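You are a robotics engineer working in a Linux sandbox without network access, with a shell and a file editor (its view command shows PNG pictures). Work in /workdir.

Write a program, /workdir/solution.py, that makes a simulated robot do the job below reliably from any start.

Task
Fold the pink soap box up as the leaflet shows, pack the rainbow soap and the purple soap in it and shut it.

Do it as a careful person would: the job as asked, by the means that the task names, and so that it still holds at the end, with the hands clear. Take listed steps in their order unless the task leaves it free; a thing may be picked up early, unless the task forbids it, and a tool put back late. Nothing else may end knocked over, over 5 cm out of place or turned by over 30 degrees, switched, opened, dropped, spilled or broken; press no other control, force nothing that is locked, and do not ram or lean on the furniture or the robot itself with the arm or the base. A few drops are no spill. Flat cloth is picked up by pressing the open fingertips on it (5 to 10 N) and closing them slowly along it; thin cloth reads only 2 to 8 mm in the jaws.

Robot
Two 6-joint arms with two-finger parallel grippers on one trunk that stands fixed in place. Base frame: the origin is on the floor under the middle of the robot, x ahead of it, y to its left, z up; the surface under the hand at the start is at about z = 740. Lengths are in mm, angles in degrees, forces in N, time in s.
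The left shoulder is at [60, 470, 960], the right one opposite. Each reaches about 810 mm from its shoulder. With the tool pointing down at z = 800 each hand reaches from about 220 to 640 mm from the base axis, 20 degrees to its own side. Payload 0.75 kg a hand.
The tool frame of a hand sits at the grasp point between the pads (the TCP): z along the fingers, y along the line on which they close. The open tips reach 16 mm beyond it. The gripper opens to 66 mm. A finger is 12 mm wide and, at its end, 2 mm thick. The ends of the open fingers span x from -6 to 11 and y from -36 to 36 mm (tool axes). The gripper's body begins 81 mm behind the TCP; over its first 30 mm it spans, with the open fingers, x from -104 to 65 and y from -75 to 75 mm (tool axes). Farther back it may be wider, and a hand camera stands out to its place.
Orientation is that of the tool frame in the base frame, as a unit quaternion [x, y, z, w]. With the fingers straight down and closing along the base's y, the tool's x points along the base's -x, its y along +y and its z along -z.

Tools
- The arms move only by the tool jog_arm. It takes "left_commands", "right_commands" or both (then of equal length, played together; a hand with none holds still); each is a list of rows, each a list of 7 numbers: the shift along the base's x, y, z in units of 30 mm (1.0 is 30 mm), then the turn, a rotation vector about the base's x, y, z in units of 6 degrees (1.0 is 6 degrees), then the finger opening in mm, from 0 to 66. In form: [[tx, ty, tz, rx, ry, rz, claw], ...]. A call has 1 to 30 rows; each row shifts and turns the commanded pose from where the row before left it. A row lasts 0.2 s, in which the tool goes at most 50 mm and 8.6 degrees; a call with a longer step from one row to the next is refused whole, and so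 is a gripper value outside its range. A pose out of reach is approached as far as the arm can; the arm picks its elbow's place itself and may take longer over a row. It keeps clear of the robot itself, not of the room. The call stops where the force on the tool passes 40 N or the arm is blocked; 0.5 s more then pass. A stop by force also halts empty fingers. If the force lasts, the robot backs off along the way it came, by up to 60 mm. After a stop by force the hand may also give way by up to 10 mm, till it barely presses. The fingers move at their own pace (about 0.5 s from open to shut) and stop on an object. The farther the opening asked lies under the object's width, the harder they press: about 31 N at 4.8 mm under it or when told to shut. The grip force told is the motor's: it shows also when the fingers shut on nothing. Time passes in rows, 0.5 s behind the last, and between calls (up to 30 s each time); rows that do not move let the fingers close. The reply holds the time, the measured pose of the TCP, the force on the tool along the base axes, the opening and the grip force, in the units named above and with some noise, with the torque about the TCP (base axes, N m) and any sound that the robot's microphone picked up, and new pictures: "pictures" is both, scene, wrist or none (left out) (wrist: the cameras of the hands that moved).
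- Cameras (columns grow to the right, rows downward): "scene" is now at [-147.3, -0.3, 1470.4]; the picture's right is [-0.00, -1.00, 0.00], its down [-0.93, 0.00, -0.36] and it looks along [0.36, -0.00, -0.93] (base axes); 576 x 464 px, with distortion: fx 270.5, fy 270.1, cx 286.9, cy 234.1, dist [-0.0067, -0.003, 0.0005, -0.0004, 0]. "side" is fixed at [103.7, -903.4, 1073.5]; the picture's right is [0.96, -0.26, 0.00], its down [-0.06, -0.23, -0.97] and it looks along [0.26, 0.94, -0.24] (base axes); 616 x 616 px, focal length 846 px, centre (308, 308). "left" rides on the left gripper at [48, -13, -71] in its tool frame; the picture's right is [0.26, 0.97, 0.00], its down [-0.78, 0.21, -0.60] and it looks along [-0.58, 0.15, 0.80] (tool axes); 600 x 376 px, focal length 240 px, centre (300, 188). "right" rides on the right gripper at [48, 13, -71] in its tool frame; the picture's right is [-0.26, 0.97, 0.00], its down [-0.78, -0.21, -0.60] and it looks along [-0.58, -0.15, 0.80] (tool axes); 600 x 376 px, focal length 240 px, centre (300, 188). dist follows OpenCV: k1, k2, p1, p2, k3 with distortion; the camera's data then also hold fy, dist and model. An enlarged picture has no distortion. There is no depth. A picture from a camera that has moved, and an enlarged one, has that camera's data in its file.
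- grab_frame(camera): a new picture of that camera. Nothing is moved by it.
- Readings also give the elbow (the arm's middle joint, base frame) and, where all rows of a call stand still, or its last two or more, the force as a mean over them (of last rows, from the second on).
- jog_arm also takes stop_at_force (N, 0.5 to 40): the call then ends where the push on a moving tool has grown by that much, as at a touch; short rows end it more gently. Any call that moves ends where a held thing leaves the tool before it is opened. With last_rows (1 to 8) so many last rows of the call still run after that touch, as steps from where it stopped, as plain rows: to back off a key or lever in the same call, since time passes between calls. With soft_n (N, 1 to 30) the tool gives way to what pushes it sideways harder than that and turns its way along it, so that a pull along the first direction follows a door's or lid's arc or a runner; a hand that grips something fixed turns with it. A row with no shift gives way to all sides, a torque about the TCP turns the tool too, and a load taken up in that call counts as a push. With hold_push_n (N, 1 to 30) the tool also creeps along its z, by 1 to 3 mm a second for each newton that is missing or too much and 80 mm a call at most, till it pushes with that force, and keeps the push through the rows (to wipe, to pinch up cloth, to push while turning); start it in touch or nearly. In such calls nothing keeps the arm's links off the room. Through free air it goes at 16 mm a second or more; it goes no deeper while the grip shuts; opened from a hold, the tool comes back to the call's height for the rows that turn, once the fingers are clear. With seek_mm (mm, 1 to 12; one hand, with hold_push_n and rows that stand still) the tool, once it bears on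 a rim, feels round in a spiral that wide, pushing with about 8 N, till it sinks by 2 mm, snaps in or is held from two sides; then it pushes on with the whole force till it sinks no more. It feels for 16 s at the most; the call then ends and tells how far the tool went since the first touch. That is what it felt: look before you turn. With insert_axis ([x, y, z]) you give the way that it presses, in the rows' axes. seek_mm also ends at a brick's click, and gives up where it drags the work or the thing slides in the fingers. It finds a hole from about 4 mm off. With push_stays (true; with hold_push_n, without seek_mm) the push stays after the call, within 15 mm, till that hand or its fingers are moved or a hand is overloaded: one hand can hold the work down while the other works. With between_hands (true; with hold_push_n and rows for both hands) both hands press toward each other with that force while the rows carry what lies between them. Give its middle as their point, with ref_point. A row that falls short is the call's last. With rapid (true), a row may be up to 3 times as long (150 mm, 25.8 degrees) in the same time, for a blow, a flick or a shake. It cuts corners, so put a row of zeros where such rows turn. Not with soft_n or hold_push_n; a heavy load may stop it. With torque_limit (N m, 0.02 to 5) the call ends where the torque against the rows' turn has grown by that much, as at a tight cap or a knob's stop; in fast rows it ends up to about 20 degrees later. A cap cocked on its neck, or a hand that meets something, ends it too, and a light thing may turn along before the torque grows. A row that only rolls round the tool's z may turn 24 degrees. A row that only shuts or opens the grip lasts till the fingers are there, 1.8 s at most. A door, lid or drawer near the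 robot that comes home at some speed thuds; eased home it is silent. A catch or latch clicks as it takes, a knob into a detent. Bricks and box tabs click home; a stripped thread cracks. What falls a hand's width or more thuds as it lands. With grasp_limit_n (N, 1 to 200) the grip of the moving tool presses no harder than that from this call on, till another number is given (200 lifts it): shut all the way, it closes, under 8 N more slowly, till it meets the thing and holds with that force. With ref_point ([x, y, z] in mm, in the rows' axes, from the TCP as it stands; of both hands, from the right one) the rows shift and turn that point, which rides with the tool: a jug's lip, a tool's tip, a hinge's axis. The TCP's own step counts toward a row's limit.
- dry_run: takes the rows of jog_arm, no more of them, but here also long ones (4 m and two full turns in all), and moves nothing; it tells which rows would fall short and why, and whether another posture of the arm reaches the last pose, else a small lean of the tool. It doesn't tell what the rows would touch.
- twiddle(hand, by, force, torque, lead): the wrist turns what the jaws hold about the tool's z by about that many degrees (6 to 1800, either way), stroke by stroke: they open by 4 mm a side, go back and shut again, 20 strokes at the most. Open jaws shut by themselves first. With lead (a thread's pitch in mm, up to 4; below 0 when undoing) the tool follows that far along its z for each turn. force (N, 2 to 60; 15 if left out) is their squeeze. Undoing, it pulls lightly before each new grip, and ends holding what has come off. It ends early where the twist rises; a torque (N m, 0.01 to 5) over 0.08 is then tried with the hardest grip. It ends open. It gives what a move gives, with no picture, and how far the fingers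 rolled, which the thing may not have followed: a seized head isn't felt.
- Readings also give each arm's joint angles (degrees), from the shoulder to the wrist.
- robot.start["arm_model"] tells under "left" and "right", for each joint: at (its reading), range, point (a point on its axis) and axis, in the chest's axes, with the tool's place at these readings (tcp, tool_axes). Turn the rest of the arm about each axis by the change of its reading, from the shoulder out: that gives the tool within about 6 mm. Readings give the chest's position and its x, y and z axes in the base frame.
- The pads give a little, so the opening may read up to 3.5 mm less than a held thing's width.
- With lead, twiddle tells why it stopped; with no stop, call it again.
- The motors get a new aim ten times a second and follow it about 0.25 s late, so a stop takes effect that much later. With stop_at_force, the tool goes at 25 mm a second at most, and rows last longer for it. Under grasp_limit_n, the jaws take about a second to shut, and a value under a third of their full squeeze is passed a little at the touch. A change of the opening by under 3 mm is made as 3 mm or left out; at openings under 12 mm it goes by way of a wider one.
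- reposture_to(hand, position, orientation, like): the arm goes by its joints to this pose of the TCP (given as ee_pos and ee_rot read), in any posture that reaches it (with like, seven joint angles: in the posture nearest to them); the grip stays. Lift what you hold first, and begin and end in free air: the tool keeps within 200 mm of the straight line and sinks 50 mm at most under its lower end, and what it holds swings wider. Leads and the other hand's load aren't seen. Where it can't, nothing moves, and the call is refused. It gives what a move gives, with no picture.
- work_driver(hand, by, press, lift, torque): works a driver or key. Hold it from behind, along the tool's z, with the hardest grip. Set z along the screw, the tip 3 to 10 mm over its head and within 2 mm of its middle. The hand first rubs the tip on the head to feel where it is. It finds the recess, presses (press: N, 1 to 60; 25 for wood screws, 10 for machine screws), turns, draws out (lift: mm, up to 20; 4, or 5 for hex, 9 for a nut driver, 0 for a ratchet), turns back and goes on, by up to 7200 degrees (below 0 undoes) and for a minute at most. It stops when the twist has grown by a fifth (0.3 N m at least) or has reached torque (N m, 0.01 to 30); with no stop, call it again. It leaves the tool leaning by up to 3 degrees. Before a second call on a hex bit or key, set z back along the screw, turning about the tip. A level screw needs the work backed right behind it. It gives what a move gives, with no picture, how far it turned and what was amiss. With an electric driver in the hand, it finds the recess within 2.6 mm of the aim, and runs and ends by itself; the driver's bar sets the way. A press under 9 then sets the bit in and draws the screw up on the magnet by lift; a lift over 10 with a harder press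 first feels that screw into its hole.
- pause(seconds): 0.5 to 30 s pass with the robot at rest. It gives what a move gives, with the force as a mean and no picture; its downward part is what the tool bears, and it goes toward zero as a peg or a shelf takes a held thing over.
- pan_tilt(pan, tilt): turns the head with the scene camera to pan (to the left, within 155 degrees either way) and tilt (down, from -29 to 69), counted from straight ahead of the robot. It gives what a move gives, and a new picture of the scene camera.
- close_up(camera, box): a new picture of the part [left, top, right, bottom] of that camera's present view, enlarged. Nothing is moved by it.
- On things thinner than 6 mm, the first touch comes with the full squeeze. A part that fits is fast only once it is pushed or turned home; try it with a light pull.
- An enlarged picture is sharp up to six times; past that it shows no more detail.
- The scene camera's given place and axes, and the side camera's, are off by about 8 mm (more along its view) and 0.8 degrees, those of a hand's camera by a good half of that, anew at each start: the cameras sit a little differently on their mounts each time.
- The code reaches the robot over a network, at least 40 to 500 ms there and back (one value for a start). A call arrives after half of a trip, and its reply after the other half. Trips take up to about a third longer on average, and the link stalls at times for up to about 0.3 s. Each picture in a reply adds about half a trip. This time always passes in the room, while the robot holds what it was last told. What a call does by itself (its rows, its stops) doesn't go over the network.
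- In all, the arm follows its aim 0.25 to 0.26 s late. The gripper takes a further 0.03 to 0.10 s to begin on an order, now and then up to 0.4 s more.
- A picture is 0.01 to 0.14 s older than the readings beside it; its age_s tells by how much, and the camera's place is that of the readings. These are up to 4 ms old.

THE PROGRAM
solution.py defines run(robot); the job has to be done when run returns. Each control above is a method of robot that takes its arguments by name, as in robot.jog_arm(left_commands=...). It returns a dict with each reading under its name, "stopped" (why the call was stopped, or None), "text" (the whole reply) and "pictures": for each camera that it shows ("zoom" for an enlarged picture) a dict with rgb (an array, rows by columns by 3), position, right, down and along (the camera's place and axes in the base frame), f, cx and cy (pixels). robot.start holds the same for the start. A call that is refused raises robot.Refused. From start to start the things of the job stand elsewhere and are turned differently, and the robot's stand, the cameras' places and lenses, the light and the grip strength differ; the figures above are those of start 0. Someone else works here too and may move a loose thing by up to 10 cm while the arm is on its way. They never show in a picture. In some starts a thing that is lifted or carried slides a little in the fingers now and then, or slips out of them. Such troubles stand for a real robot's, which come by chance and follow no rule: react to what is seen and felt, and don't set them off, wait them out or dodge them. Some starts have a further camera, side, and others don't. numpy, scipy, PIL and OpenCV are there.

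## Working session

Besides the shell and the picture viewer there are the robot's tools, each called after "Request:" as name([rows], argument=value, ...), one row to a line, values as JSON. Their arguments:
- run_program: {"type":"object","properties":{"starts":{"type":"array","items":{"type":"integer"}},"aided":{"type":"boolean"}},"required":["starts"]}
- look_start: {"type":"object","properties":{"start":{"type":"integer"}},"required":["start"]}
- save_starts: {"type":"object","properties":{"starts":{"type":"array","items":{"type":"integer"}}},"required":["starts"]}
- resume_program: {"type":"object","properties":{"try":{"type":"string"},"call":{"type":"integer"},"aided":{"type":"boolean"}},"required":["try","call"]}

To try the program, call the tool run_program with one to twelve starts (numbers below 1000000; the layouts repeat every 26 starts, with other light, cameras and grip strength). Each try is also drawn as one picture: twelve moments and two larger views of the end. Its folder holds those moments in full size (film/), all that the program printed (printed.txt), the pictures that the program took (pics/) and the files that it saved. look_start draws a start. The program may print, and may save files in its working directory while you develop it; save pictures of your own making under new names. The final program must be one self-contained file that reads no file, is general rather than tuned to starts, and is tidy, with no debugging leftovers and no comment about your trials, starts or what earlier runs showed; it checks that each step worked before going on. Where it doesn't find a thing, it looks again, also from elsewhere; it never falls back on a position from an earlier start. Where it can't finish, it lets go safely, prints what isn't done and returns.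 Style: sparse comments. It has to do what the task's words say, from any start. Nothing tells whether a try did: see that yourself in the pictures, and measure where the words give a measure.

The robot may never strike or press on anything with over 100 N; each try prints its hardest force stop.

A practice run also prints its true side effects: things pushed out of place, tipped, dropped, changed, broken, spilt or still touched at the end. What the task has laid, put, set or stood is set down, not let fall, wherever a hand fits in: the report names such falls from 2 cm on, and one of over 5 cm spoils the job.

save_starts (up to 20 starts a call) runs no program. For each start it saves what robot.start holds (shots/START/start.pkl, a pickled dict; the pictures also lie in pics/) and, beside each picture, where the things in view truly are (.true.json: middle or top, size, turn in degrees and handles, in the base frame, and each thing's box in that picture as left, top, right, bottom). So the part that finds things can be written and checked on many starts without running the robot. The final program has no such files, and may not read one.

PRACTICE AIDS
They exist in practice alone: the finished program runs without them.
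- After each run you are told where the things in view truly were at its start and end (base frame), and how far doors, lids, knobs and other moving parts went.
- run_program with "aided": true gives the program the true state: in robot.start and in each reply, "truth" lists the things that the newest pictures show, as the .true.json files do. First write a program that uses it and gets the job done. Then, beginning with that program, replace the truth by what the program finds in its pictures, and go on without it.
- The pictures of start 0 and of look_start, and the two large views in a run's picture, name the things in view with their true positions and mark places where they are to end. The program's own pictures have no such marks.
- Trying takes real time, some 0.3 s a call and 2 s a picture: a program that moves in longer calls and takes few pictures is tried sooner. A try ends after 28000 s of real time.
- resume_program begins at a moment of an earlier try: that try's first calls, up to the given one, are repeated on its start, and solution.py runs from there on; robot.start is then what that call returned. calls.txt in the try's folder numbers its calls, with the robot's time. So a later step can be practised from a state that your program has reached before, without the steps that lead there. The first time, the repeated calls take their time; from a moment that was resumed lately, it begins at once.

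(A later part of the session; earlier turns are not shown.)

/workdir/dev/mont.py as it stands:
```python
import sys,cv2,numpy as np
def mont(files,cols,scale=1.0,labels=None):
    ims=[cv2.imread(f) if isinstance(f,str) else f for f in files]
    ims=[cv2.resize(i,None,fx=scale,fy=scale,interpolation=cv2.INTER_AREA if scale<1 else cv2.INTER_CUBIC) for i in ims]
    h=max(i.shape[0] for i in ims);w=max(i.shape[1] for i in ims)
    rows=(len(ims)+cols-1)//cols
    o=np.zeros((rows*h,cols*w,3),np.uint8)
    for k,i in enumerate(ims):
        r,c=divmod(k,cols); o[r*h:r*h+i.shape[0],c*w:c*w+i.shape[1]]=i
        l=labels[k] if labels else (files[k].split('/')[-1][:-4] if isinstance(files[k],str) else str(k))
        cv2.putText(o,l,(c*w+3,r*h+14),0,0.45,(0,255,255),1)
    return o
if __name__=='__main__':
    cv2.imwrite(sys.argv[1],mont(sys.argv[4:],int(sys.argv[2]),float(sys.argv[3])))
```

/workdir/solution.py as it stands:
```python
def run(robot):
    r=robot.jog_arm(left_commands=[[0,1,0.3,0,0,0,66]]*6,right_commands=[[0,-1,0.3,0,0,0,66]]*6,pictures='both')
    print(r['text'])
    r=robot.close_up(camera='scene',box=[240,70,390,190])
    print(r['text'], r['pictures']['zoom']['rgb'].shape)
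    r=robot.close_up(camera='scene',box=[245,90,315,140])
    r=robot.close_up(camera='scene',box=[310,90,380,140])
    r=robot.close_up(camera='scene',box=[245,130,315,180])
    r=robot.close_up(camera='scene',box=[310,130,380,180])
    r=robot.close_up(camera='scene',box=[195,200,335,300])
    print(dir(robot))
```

Request:
run_program(starts=[7], aided=true)

```text
start 7: the program ran to its end; ended at 7 s after 7 calls; force stops 0; side effects: none; picture: runs/003_start7/film.png
truly, at the start (base frame, mm): pink soap box middle [327.0, 120.0, 741.0], turned 8.0 degrees; rainbow soap middle [435.0, -205.0, 758.0], turned 6.0 degrees; pink soap box inside top [327.0, 122.0, 743.0], turned 8.0 degrees; purple soap middle [431.0, -109.0, 758.0], turned -1.0 degrees; pink soap box right back ear middle [421.0, 202.0, 741.0], turned to 0.0 degrees (shut 90.0, open 0.0); pink soap box back wall middle [318.0, 189.0, 741.0], turned to -0.0 degrees (shut 90.0, open 0.0); pink soap box right lid wing middle [403.0, 268.0, 741.0], turned to 0.0 degrees (shut 90.0, open 0.0); pink soap box lid middle [309.0, 253.0, 741.0], turned to -0.0 degrees (shut 90.0, open 0.0); soap board middle [433.0, -157.0, 743.0], turned 2.0 degrees; pink soap box right side middle [431.0, 134.0, 741.0], turned to 0.0 degrees (shut 90.0, open 0.0); pink soap box inner wall middle [342.0, 9.0, 741.0], turned to -0.0 degrees (shut 90.0, open 0.0); pink soap box wall top middle [339.0, 30.0, 741.0], turned to -0.0 degrees (shut 90.0, open 0.0); pink soap box lid flap middle [301.0, 313.0, 741.0], turned to 0.0 degrees (shut 90.0, open 0.0); pink soap box front wall middle [336.0, 51.0, 741.0], turned to -0.0 degrees (shut 90.0, open 0.0); pink soap box right front ear middle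 [440.0, 64.0, 741.0], turned to 0.0 degrees (shut 90.0, open 0.0); pink soap box left back ear middle [214.0, 174.0, 741.0], turned to 0.0 degrees (shut 90.0, open 0.0)
truly, at the end (base frame, mm): pink soap box middle [327.0, 120.0, 741.0], turned 8.0 degrees; rainbow soap middle [435.0, -205.0, 758.0], turned 6.0 degrees; pink soap box inside top [327.0, 122.0, 743.0], turned 8.0 degrees; purple soap middle [431.0, -109.0, 758.0], turned -1.0 degrees; pink soap box lid flap middle [301.0, 313.0, 741.0], turned to 0.0 degrees (shut 90.0, open 0.0); pink soap box right lid wing middle [403.0, 268.0, 741.0], turned to 0.0 degrees (shut 90.0, open 0.0); pink soap box lid middle [309.0, 253.0, 741.0], turned to -0.0 degrees (shut 90.0, open 0.0); soap board middle [433.0, -157.0, 743.0], turned 2.0 degrees; pink soap box right back ear middle [421.0, 202.0, 741.0], turned to 0.0 degrees (shut 90.0, open 0.0); pink soap box back wall middle [318.0, 189.0, 741.0], turned to -0.0 degrees (shut 90.0, open 0.0); pink soap box left lid wing middle [215.0, 243.0, 741.0], turned to 0.0 degrees (shut 90.0, open 0.0); pink soap box right side middle [431.0, 134.0, 741.0], turned to 0.0 degrees (shut 90.0, open 0.0); pink soap box left back ear middle [214.0, 174.0, 741.0], turned to 0.0 degrees (shut 90.0, open 0.0); pink soap box inner wall middle [342.0, 9.0, 741.0], turned to -0.0 degrees (shut 90.0, open 0.0); pink soap box left side middle [223.0, 106.0, 741.0], turned to 0.0 degrees (shut 90.0, open 0.0); pink soap box wall top middle [339.0, 30.0, 741.0], turned to -0.0 degrees (shut 90.0, open 0.0)
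truly, parts that move: pink soap box right back ear turns from 90 (shut) to 0 (open) degrees: 0 at the start, 0 to 0 on the way, 0 at the end; pink soap box back wall turns from 90 (shut) to 0 (open) degrees: -0 at the start, -0 to -0 on the way, -0 at the end; pink soap box right lid wing turns from 90 (shut) to 0 (open) degrees: 0 at the start, 0 to 0 on the way, 0 at the end; pink soap box lid turns from 90 (shut) to 0 (open) degrees: -0 at the start, -0 to -0 on the way, -0 at the end; pink soap box right side turns from 90 (shut) to 0 (open) degrees: 0 at the start, 0 to 0 on the way, 0 at the end; pink soap box inner wall turns from 90 (shut) to 0 (open) degrees: -0 at the start, -0 to -0 on the way, -0 at the end; pink soap box wall top turns from 90 (shut) to 0 (open) degrees: -0 at the start, -0 to -0 on the way, -0 at the end; pink soap box lid flap turns from 90 (shut) to 0 (open) degrees: 0 at the start, 0 to 0 on the way, 0 at the end
t: 2.0
left_ee_pos: [372.9, 372.4, 1059.4]
left_ee_rot: [0.001, 1.0, 0.001, -0.01]
left_ft_force: [5.8, -2.0, 1.1]
left_wrist_torque: [-0.08, -0.14, -0.03]
left_gripper_width: 65.9
left_grip_force: 0.1
left_joint angles: [17.1, -5.2, 0.0, 96.2, 0.3, 90.2, 17.0]
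left_elbow: [91.0, 461.2, 1263.9]
right_ee_pos: [340.0, -284.6, 1053.4]
right_ee_rot: [0.0, 1.0, -0.003, -0.006]
right_ft_force: [5.3, 2.9, 0.9]
right_wrist_torque: [0.06, -0.18, -0.02]
right_gripper_width: 65.9
right_grip_force: 0.1
right_joint angles: [33.4, -4.0, 0.0, 95.9, 0.2, 88.8, 33.3]
right_elbow: [91.9, -449.0, 1263.1]
left joints allow a turn about the tool's z of: [190.0, -150.0]
right joints allow a turn about the tool's z of: [140.0, -200.0]
chest position: [0.2, 0.0, 959.8]
chest axes: [[1.0, 0.0, 0.0], [0.0, 1.0, 0.0], [0.0, 0.0, 1.0]]
head pan, tilt: [8.8, 55.1]
3.81 times; it has an f, cx and cy of its own (461, 576, 3)
['Refused', '__class__', '__delattr__', '__dict__', '__dir__', '__doc__', '__eq__', '__firstlineno__', '__format__', '__ge__', '__getattr__', '__getattribute__', '__getstate__', '__gt__', '__hash__', '__init__', '__init_subclass__', '__le__', '__lt__', '__module__', '__ne__', '__new__', '__reduce__', '__reduce_ex__', '__repr__', '__setattr__', '__sizeof__', '__static_attributes__', '__str__', '__subclasshook__', '__weakref__', '_answer', '_n', 'start']
```

```bash
cd /workdir; ls -R runs/003_start7; cat runs/003_start7/calls.txt; cd runs/003_start7/pics; python3 /workdir/dev/mont.py /workdir/dev/m.png 3 1.0 *zoom.png
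```

```text
runs/003_start7:
calls.txt
film
film.png
pics
printed.txt
solution.py

runs/003_start7/film:
00_0s.png
01_0s.png
02_0s.png
03_2s.png
04_2s.png
05_2s.png
06_2s.png
07_2s.png
08_2s.png
09_7s.png
10_7s.png
11_7s.png

runs/003_start7/pics:
000_left.json
000_left.png
000_right.json
000_right.png
000_scene.json
000_scene.png
000_side.json
000_side.png
001_left.json
001_left.png
001_right.json
001_right.png
001_scene.json
001_scene.png
002_zoom.json
002_zoom.png
003_zoom.json
003_zoom.png
004_zoom.json
004_zoom.png
005_zoom.json
005_zoom.png
006_zoom.json
006_zoom.png
007_zoom.json
007_zoom.png
1 2.0 s jog_arm
2 3.1 s close_up
3 3.9 s close_up
4 4.6 s close_up
5 5.3 s close_up
6 6.0 s close_up
7 6.7 s close_up
```

View /workdir/dev/m.png

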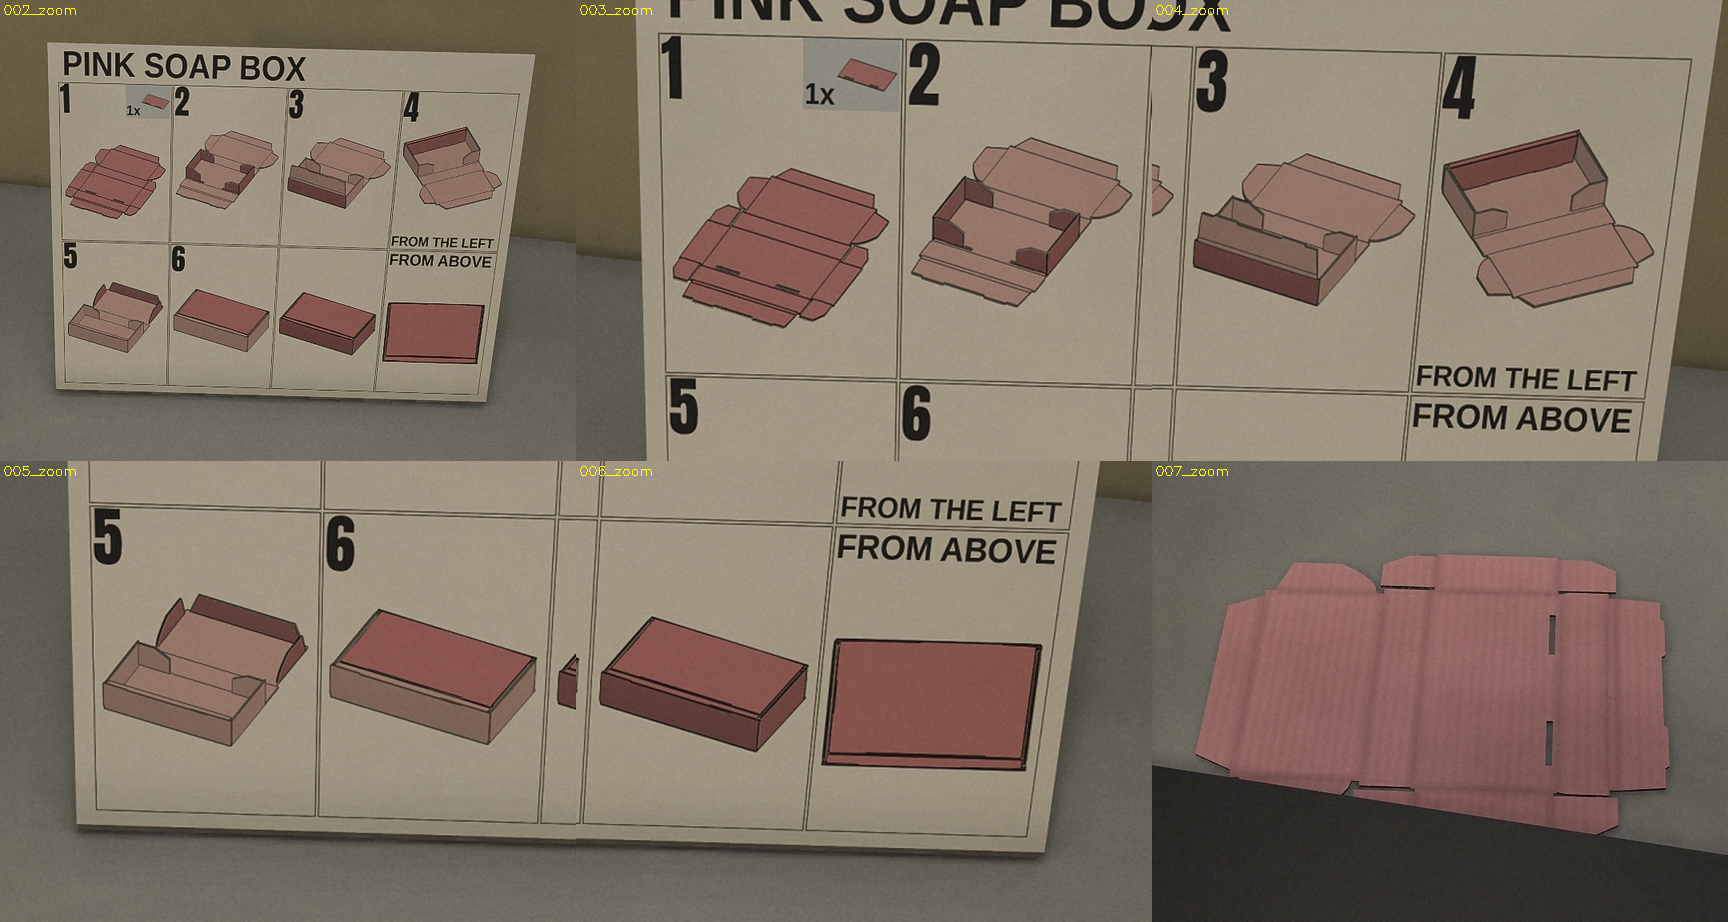

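```bash
cd /workdir; pip list 2>/dev/null | head -40; cat > dev/lib0.py <<'E'
import numpy as np, cv2, pickle
from scipy.spatial.transform import Rotation as Rot
np.set_printoptions(precision=1,suppress=True,linewidth=160)
def toolR(z,y):
    z=np.array(z,float);z/=np.linalg.norm(z);y=np.array(y,float);y-=z*(y@z);y/=np.linalg.norm(y)
    return np.stack([np.cross(y,z),y,z],1)
class Bot:
    def __init__(s,robot):
        s.r=robot;s.last=robot.start;s.n=0
        s.p={h:np.array(robot.start[h+'_ee_pos'],float) for h in('left','right')}
        s.R={h:Rot.from_quat(robot.start[h+'_ee_rot']).as_matrix() for h in('left','right')}
        s.claw={h:robot.start[h+'_gripper_width'] for h in('left','right')}
    def pos(s,h): return np.array(s.last[h+'_ee_pos'],float)
    def rot(s,h): return Rot.from_quat(s.last[h+'_ee_rot']).as_matrix()
    def force(s,h): return np.array(s.last[h+'_ft_force'],float)
    def sync(s,h): s.p[h]=s.pos(h);s.R[h]=s.rot(h)
    def rows(s,h,p=None,R=None,claw=None,step=30,n=None):
        p=s.p[h] if p is None else np.array(p,float);R=s.R[h] if R is None else R
        if claw is not None:s.claw[h]=claw
        d=p-s.p[h];w=np.degrees(Rot.from_matrix(R@s.R[h].T).as_rotvec())
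        n=n or max(1,int(np.ceil(max(np.linalg.norm(d)/step,np.linalg.norm(w)/7))))
        s.p[h]=p;s.R[h]=R
        return [list(d/n/30)+list(w/n/6)+[float(min(66,s.claw[h]))]]*n
    def jog(s,h,rows,**k):
        for i in range(0,len(rows),30):
            kk=dict(k)
            if i+30<len(rows):kk.pop('pictures',None)
            s.last=s.r.jog_arm(**{h+'_commands':[[float(v) for v in r] for r in rows[i:i+30]]},**kk)
            if s.last['stopped']:break
        return s.last
    def go(s,h,p=None,R=None,claw=None,step=30,n=None,tag='',**k):
        s.jog(h,s.rows(h,p,R,claw,step,n),**k);s.show(h,tag);return s.last
    def show(s,h,tag=''):
        print(f"{tag} t={s.last['t']} {h} cmd",s.p[h],'err',s.pos(h)-s.p[h],'rot',np.degrees(Rot.from_matrix(s.rot(h)@s.R[h].T).as_rotvec()),'F',s.force(h),'w',s.last[h+'_gripper_width'],s.last['stopped'] or '')
    def zoom(s,cam,P,half,pic=None):
        c=pic or s.r.start['pictures'][cam];d=np.array(P)-c['position'];z=d@c['along']
        u=c['cx']+c['f']*(d@c['right'])/z;v=c['cy']+c['f']*(d@c['down'])/z;r=c['f']*half/z
        H,W=c['rgb'].shape[:2];a=H/W
        u=np.clip(u,r,W-r);v=np.clip(v,r*a,H-r*a)
        return s.r.close_up(camera=cam,box=[float(u-r),float(v-r*a),float(u+r),float(v+r*a)])
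def truth(r):
    t=r.get('truth');t=t['things'] if isinstance(t,dict) else t
    return {x['name'].replace('pink soap box ',''):x for x in (t or [])}
def angles(r):
    return {n:x['now'] for n,x in truth(r).items() if 'now' in x}
E
cat > dev/e1.py <<'E'
def run(robot):
    b=Bot(robot)
    T=truth(robot.start);print(T['pink soap box'])
    c=np.array(T['pink soap box']['centre'])
    b.zoom('side',c+[-60,-120,0],50)
    b.zoom('side',c+[60,-120,0],50)
    b.zoom('side',b.pos('left')+[0,0,30],80)
    b.go('left',b.p['left']+[0,200,0])
    b.go('left',b.p['left']+[0,0,0])
    b.go('left',b.p['left']+[0,0,0])
    b.go('left',b.p['left']+[0,2,0])
    b.go('left',b.p['left']+[0,2,0])
    b.go('left',b.p['left']+[0,-2,0])
    b.go('left',b.p['left']+[0,-2,0])
    b.go('left',b.p['left']+[0,-2,0])
    b.go('left',b.p['left']+[0,-2,0])
    b.go('left',b.p['left']+[0,-2,0])
    b.go('left',b.p['left']+[0,-2,0])
    b.go('left',b.p['left']+[0,-2,0])
    b.go('left',[350,350,1000])
    b.go('right',[330,-120,850],toolR([0,0,-1],[1,0,0]),pictures='both')
    r=b.zoom('side',b.pos('right')+[0,0,35],75)
    b.go('right',None,toolR([0,0,-1],[0,1,0]),claw=0,pictures='wrist')
    r=b.zoom('side',b.pos('right')+[0,0,35],75)
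    b.go('right',[380,50,900],toolR([0,0.6,-.8],[-1,0,0]),claw=66,pictures='both')
    print(b.last['text'])
    print(b.last.keys())
E
cat dev/lib0.py dev/e1.py > solution.py
```

```text
(no output)
```

Request:
run_program(starts=[9], aided=true)

```text
start 9: the program ran to its end; ended at 23 s after 21 calls; force stops 0; side effects: none; picture: runs/004_start9/film.png
truly, at the start (base frame, mm): pink soap box middle [322.0, 53.0, 741.0], turned -87.0 degrees; rainbow soap middle [406.0, -261.0, 758.0], turned -165.0 degrees; pink soap box inside top [323.0, 53.0, 743.0], turned -87.0 degrees; purple soap middle [424.0, -355.0, 758.0], turned -172.0 degrees; soap board middle [415.0, -308.0, 743.0], turned -169.0 degrees; pink soap box right front ear middle [256.0, -54.0, 741.0], turned to 0.0 degrees (shut 90.0, open 0.0); pink soap box front wall middle [252.0, 50.0, 741.0], turned to -0.0 degrees (shut 90.0, open 0.0); pink soap box right side middle [326.0, -52.0, 741.0], turned to 0.0 degrees (shut 90.0, open 0.0); pink soap box wall top middle [231.0, 49.0, 741.0], turned to -0.0 degrees (shut 90.0, open 0.0); pink soap box inner wall middle [210.0, 48.0, 741.0], turned to -0.0 degrees (shut 90.0, open 0.0); pink soap box right back ear middle [395.0, -48.0, 741.0], turned to 0.0 degrees (shut 90.0, open 0.0); pink soap box back wall middle [391.0, 56.0, 741.0], turned to -0.0 degrees (shut 90.0, open 0.0); pink soap box left front ear middle [247.0, 154.0, 741.0], turned to 0.0 degrees (shut 90.0, open 0.0); pink soap box left side middle [317.0, 158.0, 741.0], turned to 0.0 degrees (shut 90.0, open 0.0); pink soap box right lid wing middle [462.0, -36.0, 741.0], turned to 0.0 degrees (shut 90.0, open 0.0); pink soap box lid middle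 [456.0, 59.0, 741.0], turned to -0.0 degrees (shut 90.0, open 0.0)
truly, at the end (base frame, mm): pink soap box middle [322.0, 53.0, 741.0], turned -87.0 degrees; rainbow soap middle [406.0, -261.0, 758.0], turned -165.0 degrees; pink soap box inside top [323.0, 53.0, 743.0], turned -87.0 degrees; purple soap middle [424.0, -355.0, 758.0], turned -172.0 degrees; pink soap box back wall middle [391.0, 56.0, 741.0], turned to -0.0 degrees (shut 90.0, open 0.0); pink soap box lid middle [456.0, 59.0, 741.0], turned to -0.0 degrees (shut 90.0, open 0.0); pink soap box right back ear middle [395.0, -48.0, 741.0], turned to 0.0 degrees (shut 90.0, open 0.0); pink soap box right side middle [326.0, -52.0, 741.0], turned to 0.0 degrees (shut 90.0, open 0.0); pink soap box left back ear middle [386.0, 160.0, 741.0], turned to 0.0 degrees (shut 90.0, open 0.0); pink soap box right lid wing middle [462.0, -36.0, 741.0], turned to 0.0 degrees (shut 90.0, open 0.0); pink soap box front wall middle [252.0, 50.0, 741.0], turned to -0.0 degrees (shut 90.0, open 0.0); pink soap box left side middle [317.0, 158.0, 741.0], turned to 0.0 degrees (shut 90.0, open 0.0); pink soap box left lid wing middle [454.0, 154.0, 741.0], turned to 0.0 degrees (shut 90.0, open 0.0); pink soap box lid flap middle [516.0, 62.0, 741.0], turned to 0.0 degrees (shut 90.0, open 0.0); pink soap box wall top middle [231.0, 49.0, 741.0], turned to -0.0 degrees (shut 90.0, open 0.0); pink soap box right front ear middle [256.0, -54.0, 741.0], turned to 0.0 degrees (shut 90.0, open 0.0)
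truly, parts that move: pink soap box right front ear turns from 90 (shut) to 0 (open) degrees: 0 at the start, 0 to 0 on the way, 0 at the end; pink soap box front wall turns from 90 (shut) to 0 (open) degrees: -0 at the start, -0 to -0 on the way, -0 at the end; pink soap box right side turns from 90 (shut) to 0 (open) degrees: 0 at the start, 0 to 0 on the way, 0 at the end; pink soap box wall top turns from 90 (shut) to 0 (open) degrees: -0 at the start, -0 to -0 on the way, -0 at the end; pink soap box inner wall turns from 90 (shut) to 0 (open) degrees: -0 at the start, -0 to -0 on the way, -0 at the end; pink soap box right back ear turns from 90 (shut) to 0 (open) degrees: 0 at the start, 0 to 0 on the way, 0 at the end; pink soap box back wall turns from 90 (shut) to 0 (open) degrees: -0 at the start, -0 to -0 on the way, -0 at the end; pink soap box left front ear turns from 90 (shut) to 0 (open) degrees: 0 at the start, 0 to 0 on the way, 0 at the end
eft cmd [ 289.8  210.  1043.2] err [ 0.7 -1.8  2.1] rot [0.2 0.6 0.1] F [ 5.3 -5.9  2.5] w 65.9 
 t=6.4 left cmd [ 289.8  208.  1043.2] err [0.7 0.3 2.1] rot [0.2 0.6 0.1] F [ 3.  -2.2 -0.3] w 65.9 
 t=7.2 left cmd [ 289.8  206.  1043.2] err [0.2 1.9 2.2] rot [0.2 0.6 0. ] F [ 0.2  0.8 -1.3] w 65.9 
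 t=8.0 left cmd [ 289.8  204.  1043.2] err [-0.2  3.2  2.3] rot [0.2 0.5 0. ] F [-2.5  2.1 -2.5] w 65.9 
 t=8.8 left cmd [ 289.8  202.  1043.2] err [-1.5  3.8  3.1] rot [0.1 0.3 0. ] F [-1.8  3.2 -3.8] w 65.9 
 t=9.6 left cmd [ 289.8  200.  1043.2] err [-1.5  3.8  5.1] rot [-0.2  0.1  0. ] F [-2.3  4.1 -2.9] w 65.9 
 t=10.5 left cmd [ 289.8  198.  1043.2] err [-1.6  4.7  6.3] rot [-0.3  0.   0. ] F [-4.   4.6 -3.7] w 65.9 
 t=11.3 left cmd [ 289.8  196.  1043.2] err [-1.5  4.5  7. ] rot [-0.5 -0.1  0. ] F [-3.3  4.1 -3. ] w 65.9 
 t=13.1 left cmd [ 350.  350. 1000.] err [ 0.1 -0.2  3.5] rot [-0.3  0.9  0. ] F [ 5.9 -1.9  2. ] w 65.9 
 t=16.3 right cmd [ 330. -120.  850.] err [-1.3 -6.8  3.7] rot [-1.9  0.3  0.2] F [-3.6 -5.7  0.3] w 65.9 
 t=19.7 right cmd [ 330. -120.  850.] err [-1.1 -1.1  0.4] rot [-0.3 -0.3 -0.3] F [3.2 3.6 0.6] w 0.0 
 t=23.2 right cmd [380.  50. 900.] err [-2.6 -3.8 -0.4] rot [-0.   0.9  0.1] F [-6.7 -7.2  0. ] w 65.9 
t: 23.2
left_ee_pos: [349.4, 351.1, 1003.3]
left_ee_rot: [0.001, 1.0, 0.003, -0.01]
left_ft_force: [2.8, -1.8, 0.3]
left_wrist_torque: [0.04, 0.05, 0.02]
left_gripper_width: 65.9
left_grip_force: 0.0
left_joint angles: [22.2, -6.8, 0.0, 108.7, 0.2, 79.4, 22.1]
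left_elbow: [82.0, 460.8, 1265.0]
right_ee_pos: [377.4, 46.2, 899.6]
right_ee_rot: [-0.67, 0.672, 0.229, 0.218]
right_ft_force: [-6.7, -7.2, 0.0]
right_wrist_torque: [0.08, -0.15, -0.04]
right_gripper_width: 65.9
right_grip_force: 0.0
right_joint angles: [51.1, 37.0, 0.0, 73.3, 33.1, 44.9, -57.3]
right_elbow: [203.0, -291.9, 1164.1]
right joints allow a turn about the tool's z of: [230.0, -110.0]
chest position: [0.2, 0.1, 960.1]
chest axes: [[1.0, 0.0, 0.0], [0.0, 1.0, 0.0], [0.0, 0.0, 1.0]]
head pan, tilt: [-16.0, 63.4]
dict_keys(['stopped', 'text', 't', 'left_ee_pos', 'left_ee_rot', 'left_ft_force', 'left_wrist_torque', 'left_gripper_width', 'left_grip_force', 'left_joint angles', 'left_elbow', 'right_ee_pos', 'right_ee_rot', 'right_ft_force', 'right_wrist_torque', 'right_gripper_width', 'right_grip_force', 'right_joint angles', 'right_elbow', "right joints allow a turn about the tool's z of", 'chest position', 'chest axes', 'head pan, tilt', 'truth', 'pictures'])
```

```bash
cd /workdir; head -8 runs/004_start9/printed.txt; cd runs/004_start9/pics; ls *.png; python3 /workdir/dev/mont.py /workdir/dev/m.png 3 1.0 *zoom.png $(ls *right.png | tail -1)
```

```text
{'name': 'pink soap box', 'centre': [322.0, 53.0, 741.0], 'size': [173.0, 103.0, 3.0], 'yaw': -87.0, 'tilt': 0, 'foot_top_z': [740.0, 743.0]}
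 t=2.5 left cmd [ 289.8  206.  1043.2] err [ 1.1 -2.4  2.7] rot [0.3 0.6 0.1] F [ 3.2 -4.6  2. ] w 65.9 
 t=3.2 left cmd [ 289.8  206.  1043.2] err [ 0.9 -1.8  2.4] rot [0.3 0.6 0.1] F [ 3.7 -5.9  3.4] w 65.9 
 t=4.0 left cmd [ 289.8  206.  1043.2] err [ 0.8 -1.6  2.4] rot [0.3 0.6 0.1] F [ 3.8 -5.   1.7] w 65.9 
 t=4.8 left cmd [ 289.8  208.  1043.2] err [ 0.4 -2.1  2.1] rot [0.2 0.6 0.1] F [ 5.3 -4.9  2.8] w 65.9 
 t=5.6 left cmd [ 289.8  210.  1043.2] err [ 0.7 -1.8  2.1] rot [0.2 0.6 0.1] F [ 5.3 -5.9  2.5] w 65.9 
 t=6.4 left cmd [ 289.8  208.  1043.2] err [0.7 0.3 2.1] rot [0.2 0.6 0.1] F [ 3.  -2.2 -0.3] w 65.9 
 t=7.2 left cmd [ 289.8  206.  1043.2] err [0.2 1.9 2.2] rot [0.2 0.6 0. ] F [ 0.2  0.8 -1.3] w 65.9 
000_left.png
000_right.png
000_scene.png
000_side.png
001_zoom.png
002_zoom.png
003_zoom.png
019_right.png
019_scene.png
020_zoom.png
021_right.png
022_zoom.png
023_right.png
023_scene.png
```

View /workdir/dev/m.png

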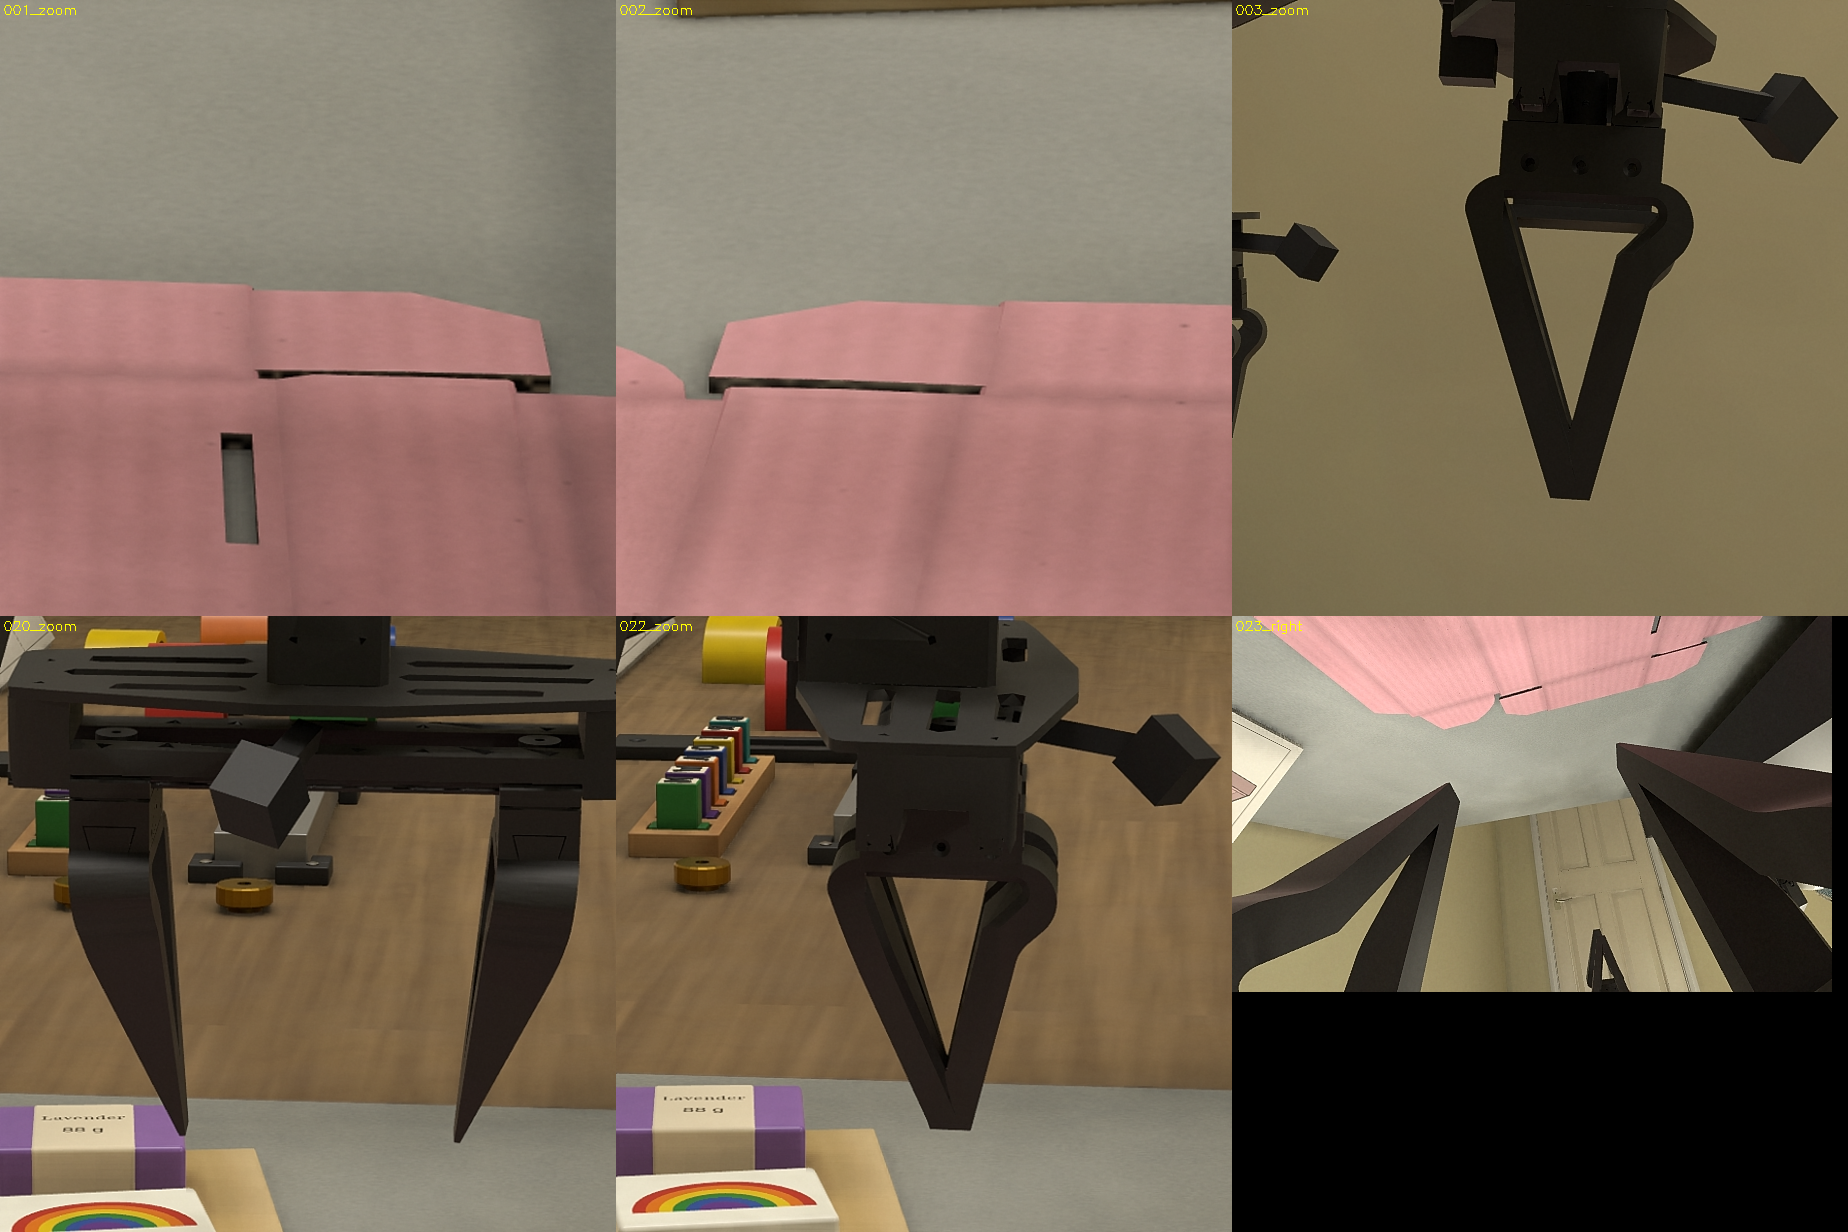

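```bash
cd /workdir; cat > dev/e2.py <<'E'
def run(robot):
    b=Bot(robot)
    T=truth(robot.start)['pink soap box']
    c=np.array(T['centre']);c[2]=740;a=np.radians(T['yaw'])
    B=np.array([[np.cos(a),-np.sin(a),0],[np.sin(a),np.cos(a),0],[0,0,1]])
    W=lambda x,y,z:c+B@[x,y,z]
    def tilt(az,t,flip=1):
        az,t=np.radians([az,t]);d=np.array([np.cos(az),np.sin(az),0])
        z=d*np.sin(t)+[0,0,-np.cos(t)];y=-d*np.cos(t)+[0,0,-np.sin(t)]
        return B@toolR(z,flip*y)
    def look(tag,cam='left'):
        r=robot.grab_frame(camera=cam);T=truth(r)
        print(tag,{k:v for k,v in angles(r).items() if abs(v)>0.5},[T[k]['centre']+[T[k]['yaw'],T[k]['tilt']] for k in T if k=='pink soap box'])
    RL=tilt(0,50);RR=tilt(180,30,-1)
    tipL=lambda p,R=RL:p-R@[0,35,16]
    b.go('left',tipL(W(-145,0,80)),RL)
    b.go('right',W(20,0,60)-RR@[0,0,16],RR,claw=0)
    b.go('right',W(20,0,15)-RR@[0,0,16])
    for z in (8,4,0,-4,-8): b.go('right',W(20,0,z)-RR@[0,0,16],tag='press')
    b.go('left',tipL(W(-145,0,15)))
    for z in (8,4,0,-3): b.go('left',tipL(W(-145,0,z)),tag='down')
    look('before')
    for x in (-135,-128,-122,-116,-110,-104):
        b.go('left',tipL(W(x,0,-3)),n=2,tag='in');look(x)
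    for x,z in ((-104,4),(-102,10),(-96,16),(-86,20),(-76,20),(-66,16)):
        b.go('left',tipL(W(x,0,z)),n=2,tag='up');look(x)
    b.go('left',tipL(W(-130,0,40)),tag='back');look('back')
    robot.pause(seconds=5);look('later')
E
cat dev/lib0.py dev/e2.py > solution.py
```

```text
(no output)
```

Request:
run_program(starts=[9], aided=true)

```text
start 9: the program ran to its end; ended at 36 s after 42 calls; force stops 0; side effects: soap box is still touched; picture: runs/005_start9/film.png
truly, at the start (base frame, mm): pink soap box middle [322.0, 53.0, 741.0], turned -87.0 degrees; rainbow soap middle [406.0, -261.0, 758.0], turned -165.0 degrees; pink soap box inside top [323.0, 53.0, 743.0], turned -87.0 degrees; purple soap middle [424.0, -355.0, 758.0], turned -172.0 degrees; soap board middle [415.0, -308.0, 743.0], turned -169.0 degrees; pink soap box right front ear middle [256.0, -54.0, 741.0], turned to 0.0 degrees (shut 90.0, open 0.0); pink soap box front wall middle [252.0, 50.0, 741.0], turned to -0.0 degrees (shut 90.0, open 0.0); pink soap box right side middle [326.0, -52.0, 741.0], turned to 0.0 degrees (shut 90.0, open 0.0); pink soap box wall top middle [231.0, 49.0, 741.0], turned to -0.0 degrees (shut 90.0, open 0.0); pink soap box inner wall middle [210.0, 48.0, 741.0], turned to -0.0 degrees (shut 90.0, open 0.0); pink soap box right back ear middle [395.0, -48.0, 741.0], turned to 0.0 degrees (shut 90.0, open 0.0); pink soap box back wall middle [391.0, 56.0, 741.0], turned to -0.0 degrees (shut 90.0, open 0.0); pink soap box left front ear middle [247.0, 154.0, 741.0], turned to 0.0 degrees (shut 90.0, open 0.0); pink soap box left side middle [317.0, 158.0, 741.0], turned to 0.0 degrees (shut 90.0, open 0.0); pink soap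 box right lid wing middle [462.0, -36.0, 741.0], turned to 0.0 degrees (shut 90.0, open 0.0); pink soap box lid middle [456.0, 59.0, 741.0], turned to -0.0 degrees (shut 90.0, open 0.0)
truly, at the end (base frame, mm): pink soap box middle [334.0, 28.0, 741.0], turned -84.0 degrees; rainbow soap middle [406.0, -261.0, 758.0], turned -165.0 degrees; pink soap box inside top [335.0, 28.0, 743.0], turned -84.0 degrees; purple soap middle [424.0, -355.0, 758.0], turned -172.0 degrees; pink soap box front wall middle [264.0, 21.0, 742.0], turned to 0.1 degrees (shut 90.0, open 0.0); pink soap box back wall middle [403.0, 35.0, 742.0], turned to 0.3 degrees (shut 90.0, open 0.0); pink soap box left side middle [323.0, 132.0, 741.0], turned to 0.0 degrees (shut 90.0, open 0.0); pink soap box wall top middle [243.0, 18.0, 742.0], turned to -0.0 degrees (shut 90.0, open 0.0); pink soap box left front ear middle [253.0, 124.0, 742.0], turned to 0.3 degrees (shut 90.0, open 0.0); pink soap box right side middle [345.0, -76.0, 742.0], turned to 0.1 degrees (shut 90.0, open 0.0); pink soap box inner wall middle [222.0, 16.0, 742.0], turned to -0.0 degrees (shut 90.0, open 0.0); pink soap box right front ear middle [275.0, -83.0, 742.0], turned to 0.4 degrees (shut 90.0, open 0.0); pink soap box right back ear middle [413.0, -69.0, 742.0], turned to 0.1 degrees (shut 90.0, open 0.0); pink soap box left back ear middle [391.0, 139.0, 741.0], turned to 0.0 degrees (shut 90.0, open 0.0); pink soap box lid middle [467.0, 42.0, 742.0], turned to 0.1 degrees (shut 90.0, open 0.0); pink soap box right lid wing middle [479.0, -52.0, 742.0], turned to 0.0 degrees (shut 90.0, open 0.0)
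truly, parts that move: pink soap box right front ear turns from 90 (shut) to 0 (open) degrees: 0 at the start, 0 to 0.4 on the way, 0.4 at the end; pink soap box front wall turns from 90 (shut) to 0 (open) degrees: -0 at the start, -0 to 0.1 on the way, 0.1 at the end; pink soap box right side turns from 90 (shut) to 0 (open) degrees: 0 at the start, 0 to 0.1 on the way, 0.1 at the end; pink soap box wall top turns from 90 (shut) to 0 (open) degrees: -0 at the start, -0 to -0 on the way, -0 at the end; pink soap box inner wall turns from 90 (shut) to 0 (open) degrees: -0 at the start, -0 to -0 on the way, -0 at the end; pink soap box right back ear turns from 90 (shut) to 0 (open) degrees: 0 at the start, 0 to 0.1 on the way, 0.1 at the end; pink soap box back wall turns from 90 (shut) to 0 (open) degrees: -0 at the start, -0 to 0.4 on the way, 0.3 at the end; pink soap box left front ear turns from 90 (shut) to 0 (open) degrees: 0 at the start, 0 to 0.3 on the way, 0.3 at the end
 0.4] F [-0.8 -0.3  1.6] w 65.9 
down t=13.2 left cmd [314.9 187.6 785.1] err [-3.2  3.2 10.1] rot [-0.8 -0.   0.5] F [-1.6  0.8  1.5] w 65.9 
down t=14.0 left cmd [314.9 187.6 781.1] err [-4.1  3.7  9.1] rot [-0.7  0.   0.6] F [-2.3  1.   3.4] w 65.9 
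down t=14.8 left cmd [314.9 187.6 777.1] err [-4.9  3.7  8.8] rot [-0.7  0.3  0.6] F [-3.4  1.7  3.2] w 65.9 
down t=15.6 left cmd [314.9 187.6 774.1] err [-4.9  4.   9.7] rot [-0.7  0.4  0.6] F [-4.5  2.9  6.3] w 65.9 
before {} [[324.0, 58.0, 741.0, -88.0, 0]]
in t=16.7 left cmd [315.5 177.6 774.1] err [-2.3  9.1 10. ] rot [-0.9  0.3  1.3] F [-4.2  6.8  3.7] w 65.6 
-135 {} [[324.0, 58.0, 741.0, -88.0, 0]]
in t=17.8 left cmd [315.8 170.6 774.1] err [-0.6  9.2 10. ] rot [-1.   0.2  1.3] F [-3.9  8.6  7.1] w 65.6 
-128 {} [[324.0, 58.0, 741.0, -88.0, 0]]
in t=18.9 left cmd [316.2 164.6 774.1] err [-0.1  9.2 10.1] rot [-0.9  0.1  1.4] F [-3.2 19.1 23.6] w 65.6 
-122 {} [[324.0, 59.0, 741.0, -88.0, 0]]
in t=20.0 left cmd [316.5 158.6 774.1] err [ 0.4 11.1 10.1] rot [-0.8  0.2  1.6] F [-6.2 18.9 16.4] w 65.9 
-116 {} [[325.0, 58.0, 741.0, -88.0, 0]]
in t=21.1 left cmd [316.8 152.6 774.1] err [ 2.3 13.7 10.4] rot [-0.5  0.1  1.9] F [-5.  21.4 16.2] w 65.9 
-110 {} [[327.0, 55.0, 741.0, -87.0, 0]]
in t=22.2 left cmd [317.1 146.6 774.1] err [ 3.4 14.6 10.2] rot [-0.5  0.2  2.1] F [-4.9 22.  17.3] w 65.9 
-104 {} [[329.0, 50.0, 741.0, -87.0, 0]]
up t=23.3 left cmd [317.1 146.6 781.1] err [ 2.1 12.6  3.3] rot [-0.2  0.5  1.9] F [ 0.2 13.3  7.7] w 65.9 
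-104 {} [[329.0, 49.0, 741.0, -87.0, 0]]
up t=24.4 left cmd [317.2 144.6 787.1] err [-0.7 13.8 -2.9] rot [0.4 1.1 1.7] F [ 0.  12.2  1. ] w 65.9 
-102 {} [[329.0, 49.0, 741.0, -87.0, 0]]
up t=25.5 left cmd [317.5 138.6 793.1] err [-2.6 18.8 -9.2] rot [1.2 1.7 2. ] F [-0.8 18.2 -0.2] w 65.9 
-96 {} [[329.0, 49.0, 741.0, -87.0, 0]]
up t=26.6 left cmd [318.  128.7 797.1] err [ -4.4  21.7 -12.5] rot [2.1 2.2 1.9] F [-3.9 20.7 -1.9] w 65.9 
-86 {} [[330.0, 43.0, 741.0, -85.0, 0]]
up t=27.7 left cmd [318.6 118.7 797.1] err [-4.2 20.9 -9.4] rot [1.9 1.8 1.6] F [-5.2 21.5  0.5] w 65.9 
-76 {'left side': 3.9} [[333.0, 33.0, 741.0, -84.0, 0]]
up t=28.8 left cmd [319.1 108.7 793.1] err [-3.5  7.3  5.4] rot [-0.2  0.4  0.8] F [-3.4  3.   2.2] w 65.9 
-66 {} [[334.0, 27.0, 741.0, -84.0, 0]]
back t=30.1 left cmd [315.7 172.6 817.1] err [-1.7  1.9  1.3] rot [-0.2  0.7  0.6] F [ 3.8 -2.3 -3.8] w 65.9 
back {} [[334.0, 27.0, 741.0, -84.0, 0]]
later {} [[334.0, 28.0, 741.0, -84.0, 0]]
```

```bash
cd /workdir; head -12 runs/005_start9/printed.txt; cd runs/005_start9/; python3 - <<'E'
import sys,glob; sys.path.insert(0,'/workdir/dev')
from mont import *
f=sorted(glob.glob('pics/*left.png'))
ims=[cv2.imread(x)[40:240,200:500] for x in f[1:13]]
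cv2.imwrite('/workdir/dev/m.png',mont(ims,4,1.3))
print(cv2.imread(sorted(glob.glob('film/*'))[5]).shape)
E
```

```text
 t=2.4 left cmd [314.9 187.6 857.1] err [-0.4  0.1 12. ] rot [-0.5 -0.8  0.2] F [ 0.2 -0.4  1.4] w 65.9 
 t=6.2 right cmd [323.5  25.  813.9] err [-1.9 -6.9  0.4] rot [-1.  -0.5 -0.4] F [-3.7 -6.4  1.7] w 0.0 
 t=7.2 right cmd [323.5  25.  768.9] err [-0.8 -3.4  3.8] rot [-0.3 -0.5 -0.6] F [-0.2 -1.   2.9] w 0.0 
press t=8.0 right cmd [323.5  25.  761.9] err [-1.  -3.6  3.6] rot [-0.3 -0.5 -0.6] F [-1.4 -1.9  3.1] w 0.0 
press t=8.8 right cmd [323.5  25.  757.9] err [-0.9 -2.9  5.8] rot [-0.2 -0.5 -0.6] F [-1.2 -3.4  5.7] w 0.0 
press t=9.6 right cmd [323.5  25.  753.9] err [-0.7 -2.2  9.6] rot [ 0.2 -0.7 -0.7] F [-2.2 -4.4  7.6] w 0.0 
press t=10.5 right cmd [323.5  25.  749.9] err [-0.1 -1.1 13.2] rot [ 0.4 -0.8 -0.7] F [-5.1 -8.2 12.6] w 0.0 
press t=11.3 right cmd [323.5  25.  745.9] err [ 0.3  0.1 17.4] rot [ 0.9 -0.8 -0.7] F [ -5.8 -11.   17.3] w 0.0 
 t=12.5 left cmd [314.9 187.6 792.1] err [-2.2  2.2 11.5] rot [-0.8 -0.3  0.4] F [-0.8 -0.3  1.6] w 65.9 
down t=13.2 left cmd [314.9 187.6 785.1] err [-3.2  3.2 10.1] rot [-0.8 -0.   0.5] F [-1.6  0.8  1.5] w 65.9 
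down t=14.0 left cmd [314.9 187.6 781.1] err [-4.1  3.7  9.1] rot [-0.7  0.   0.6] F [-2.3  1.   3.4] w 65.9 
down t=14.8 left cmd [314.9 187.6 777.1] err [-4.9  3.7  8.8] rot [-0.7  0.3  0.6] F [-3.4  1.7  3.2] w 65.9 
(400, 640, 3)
```

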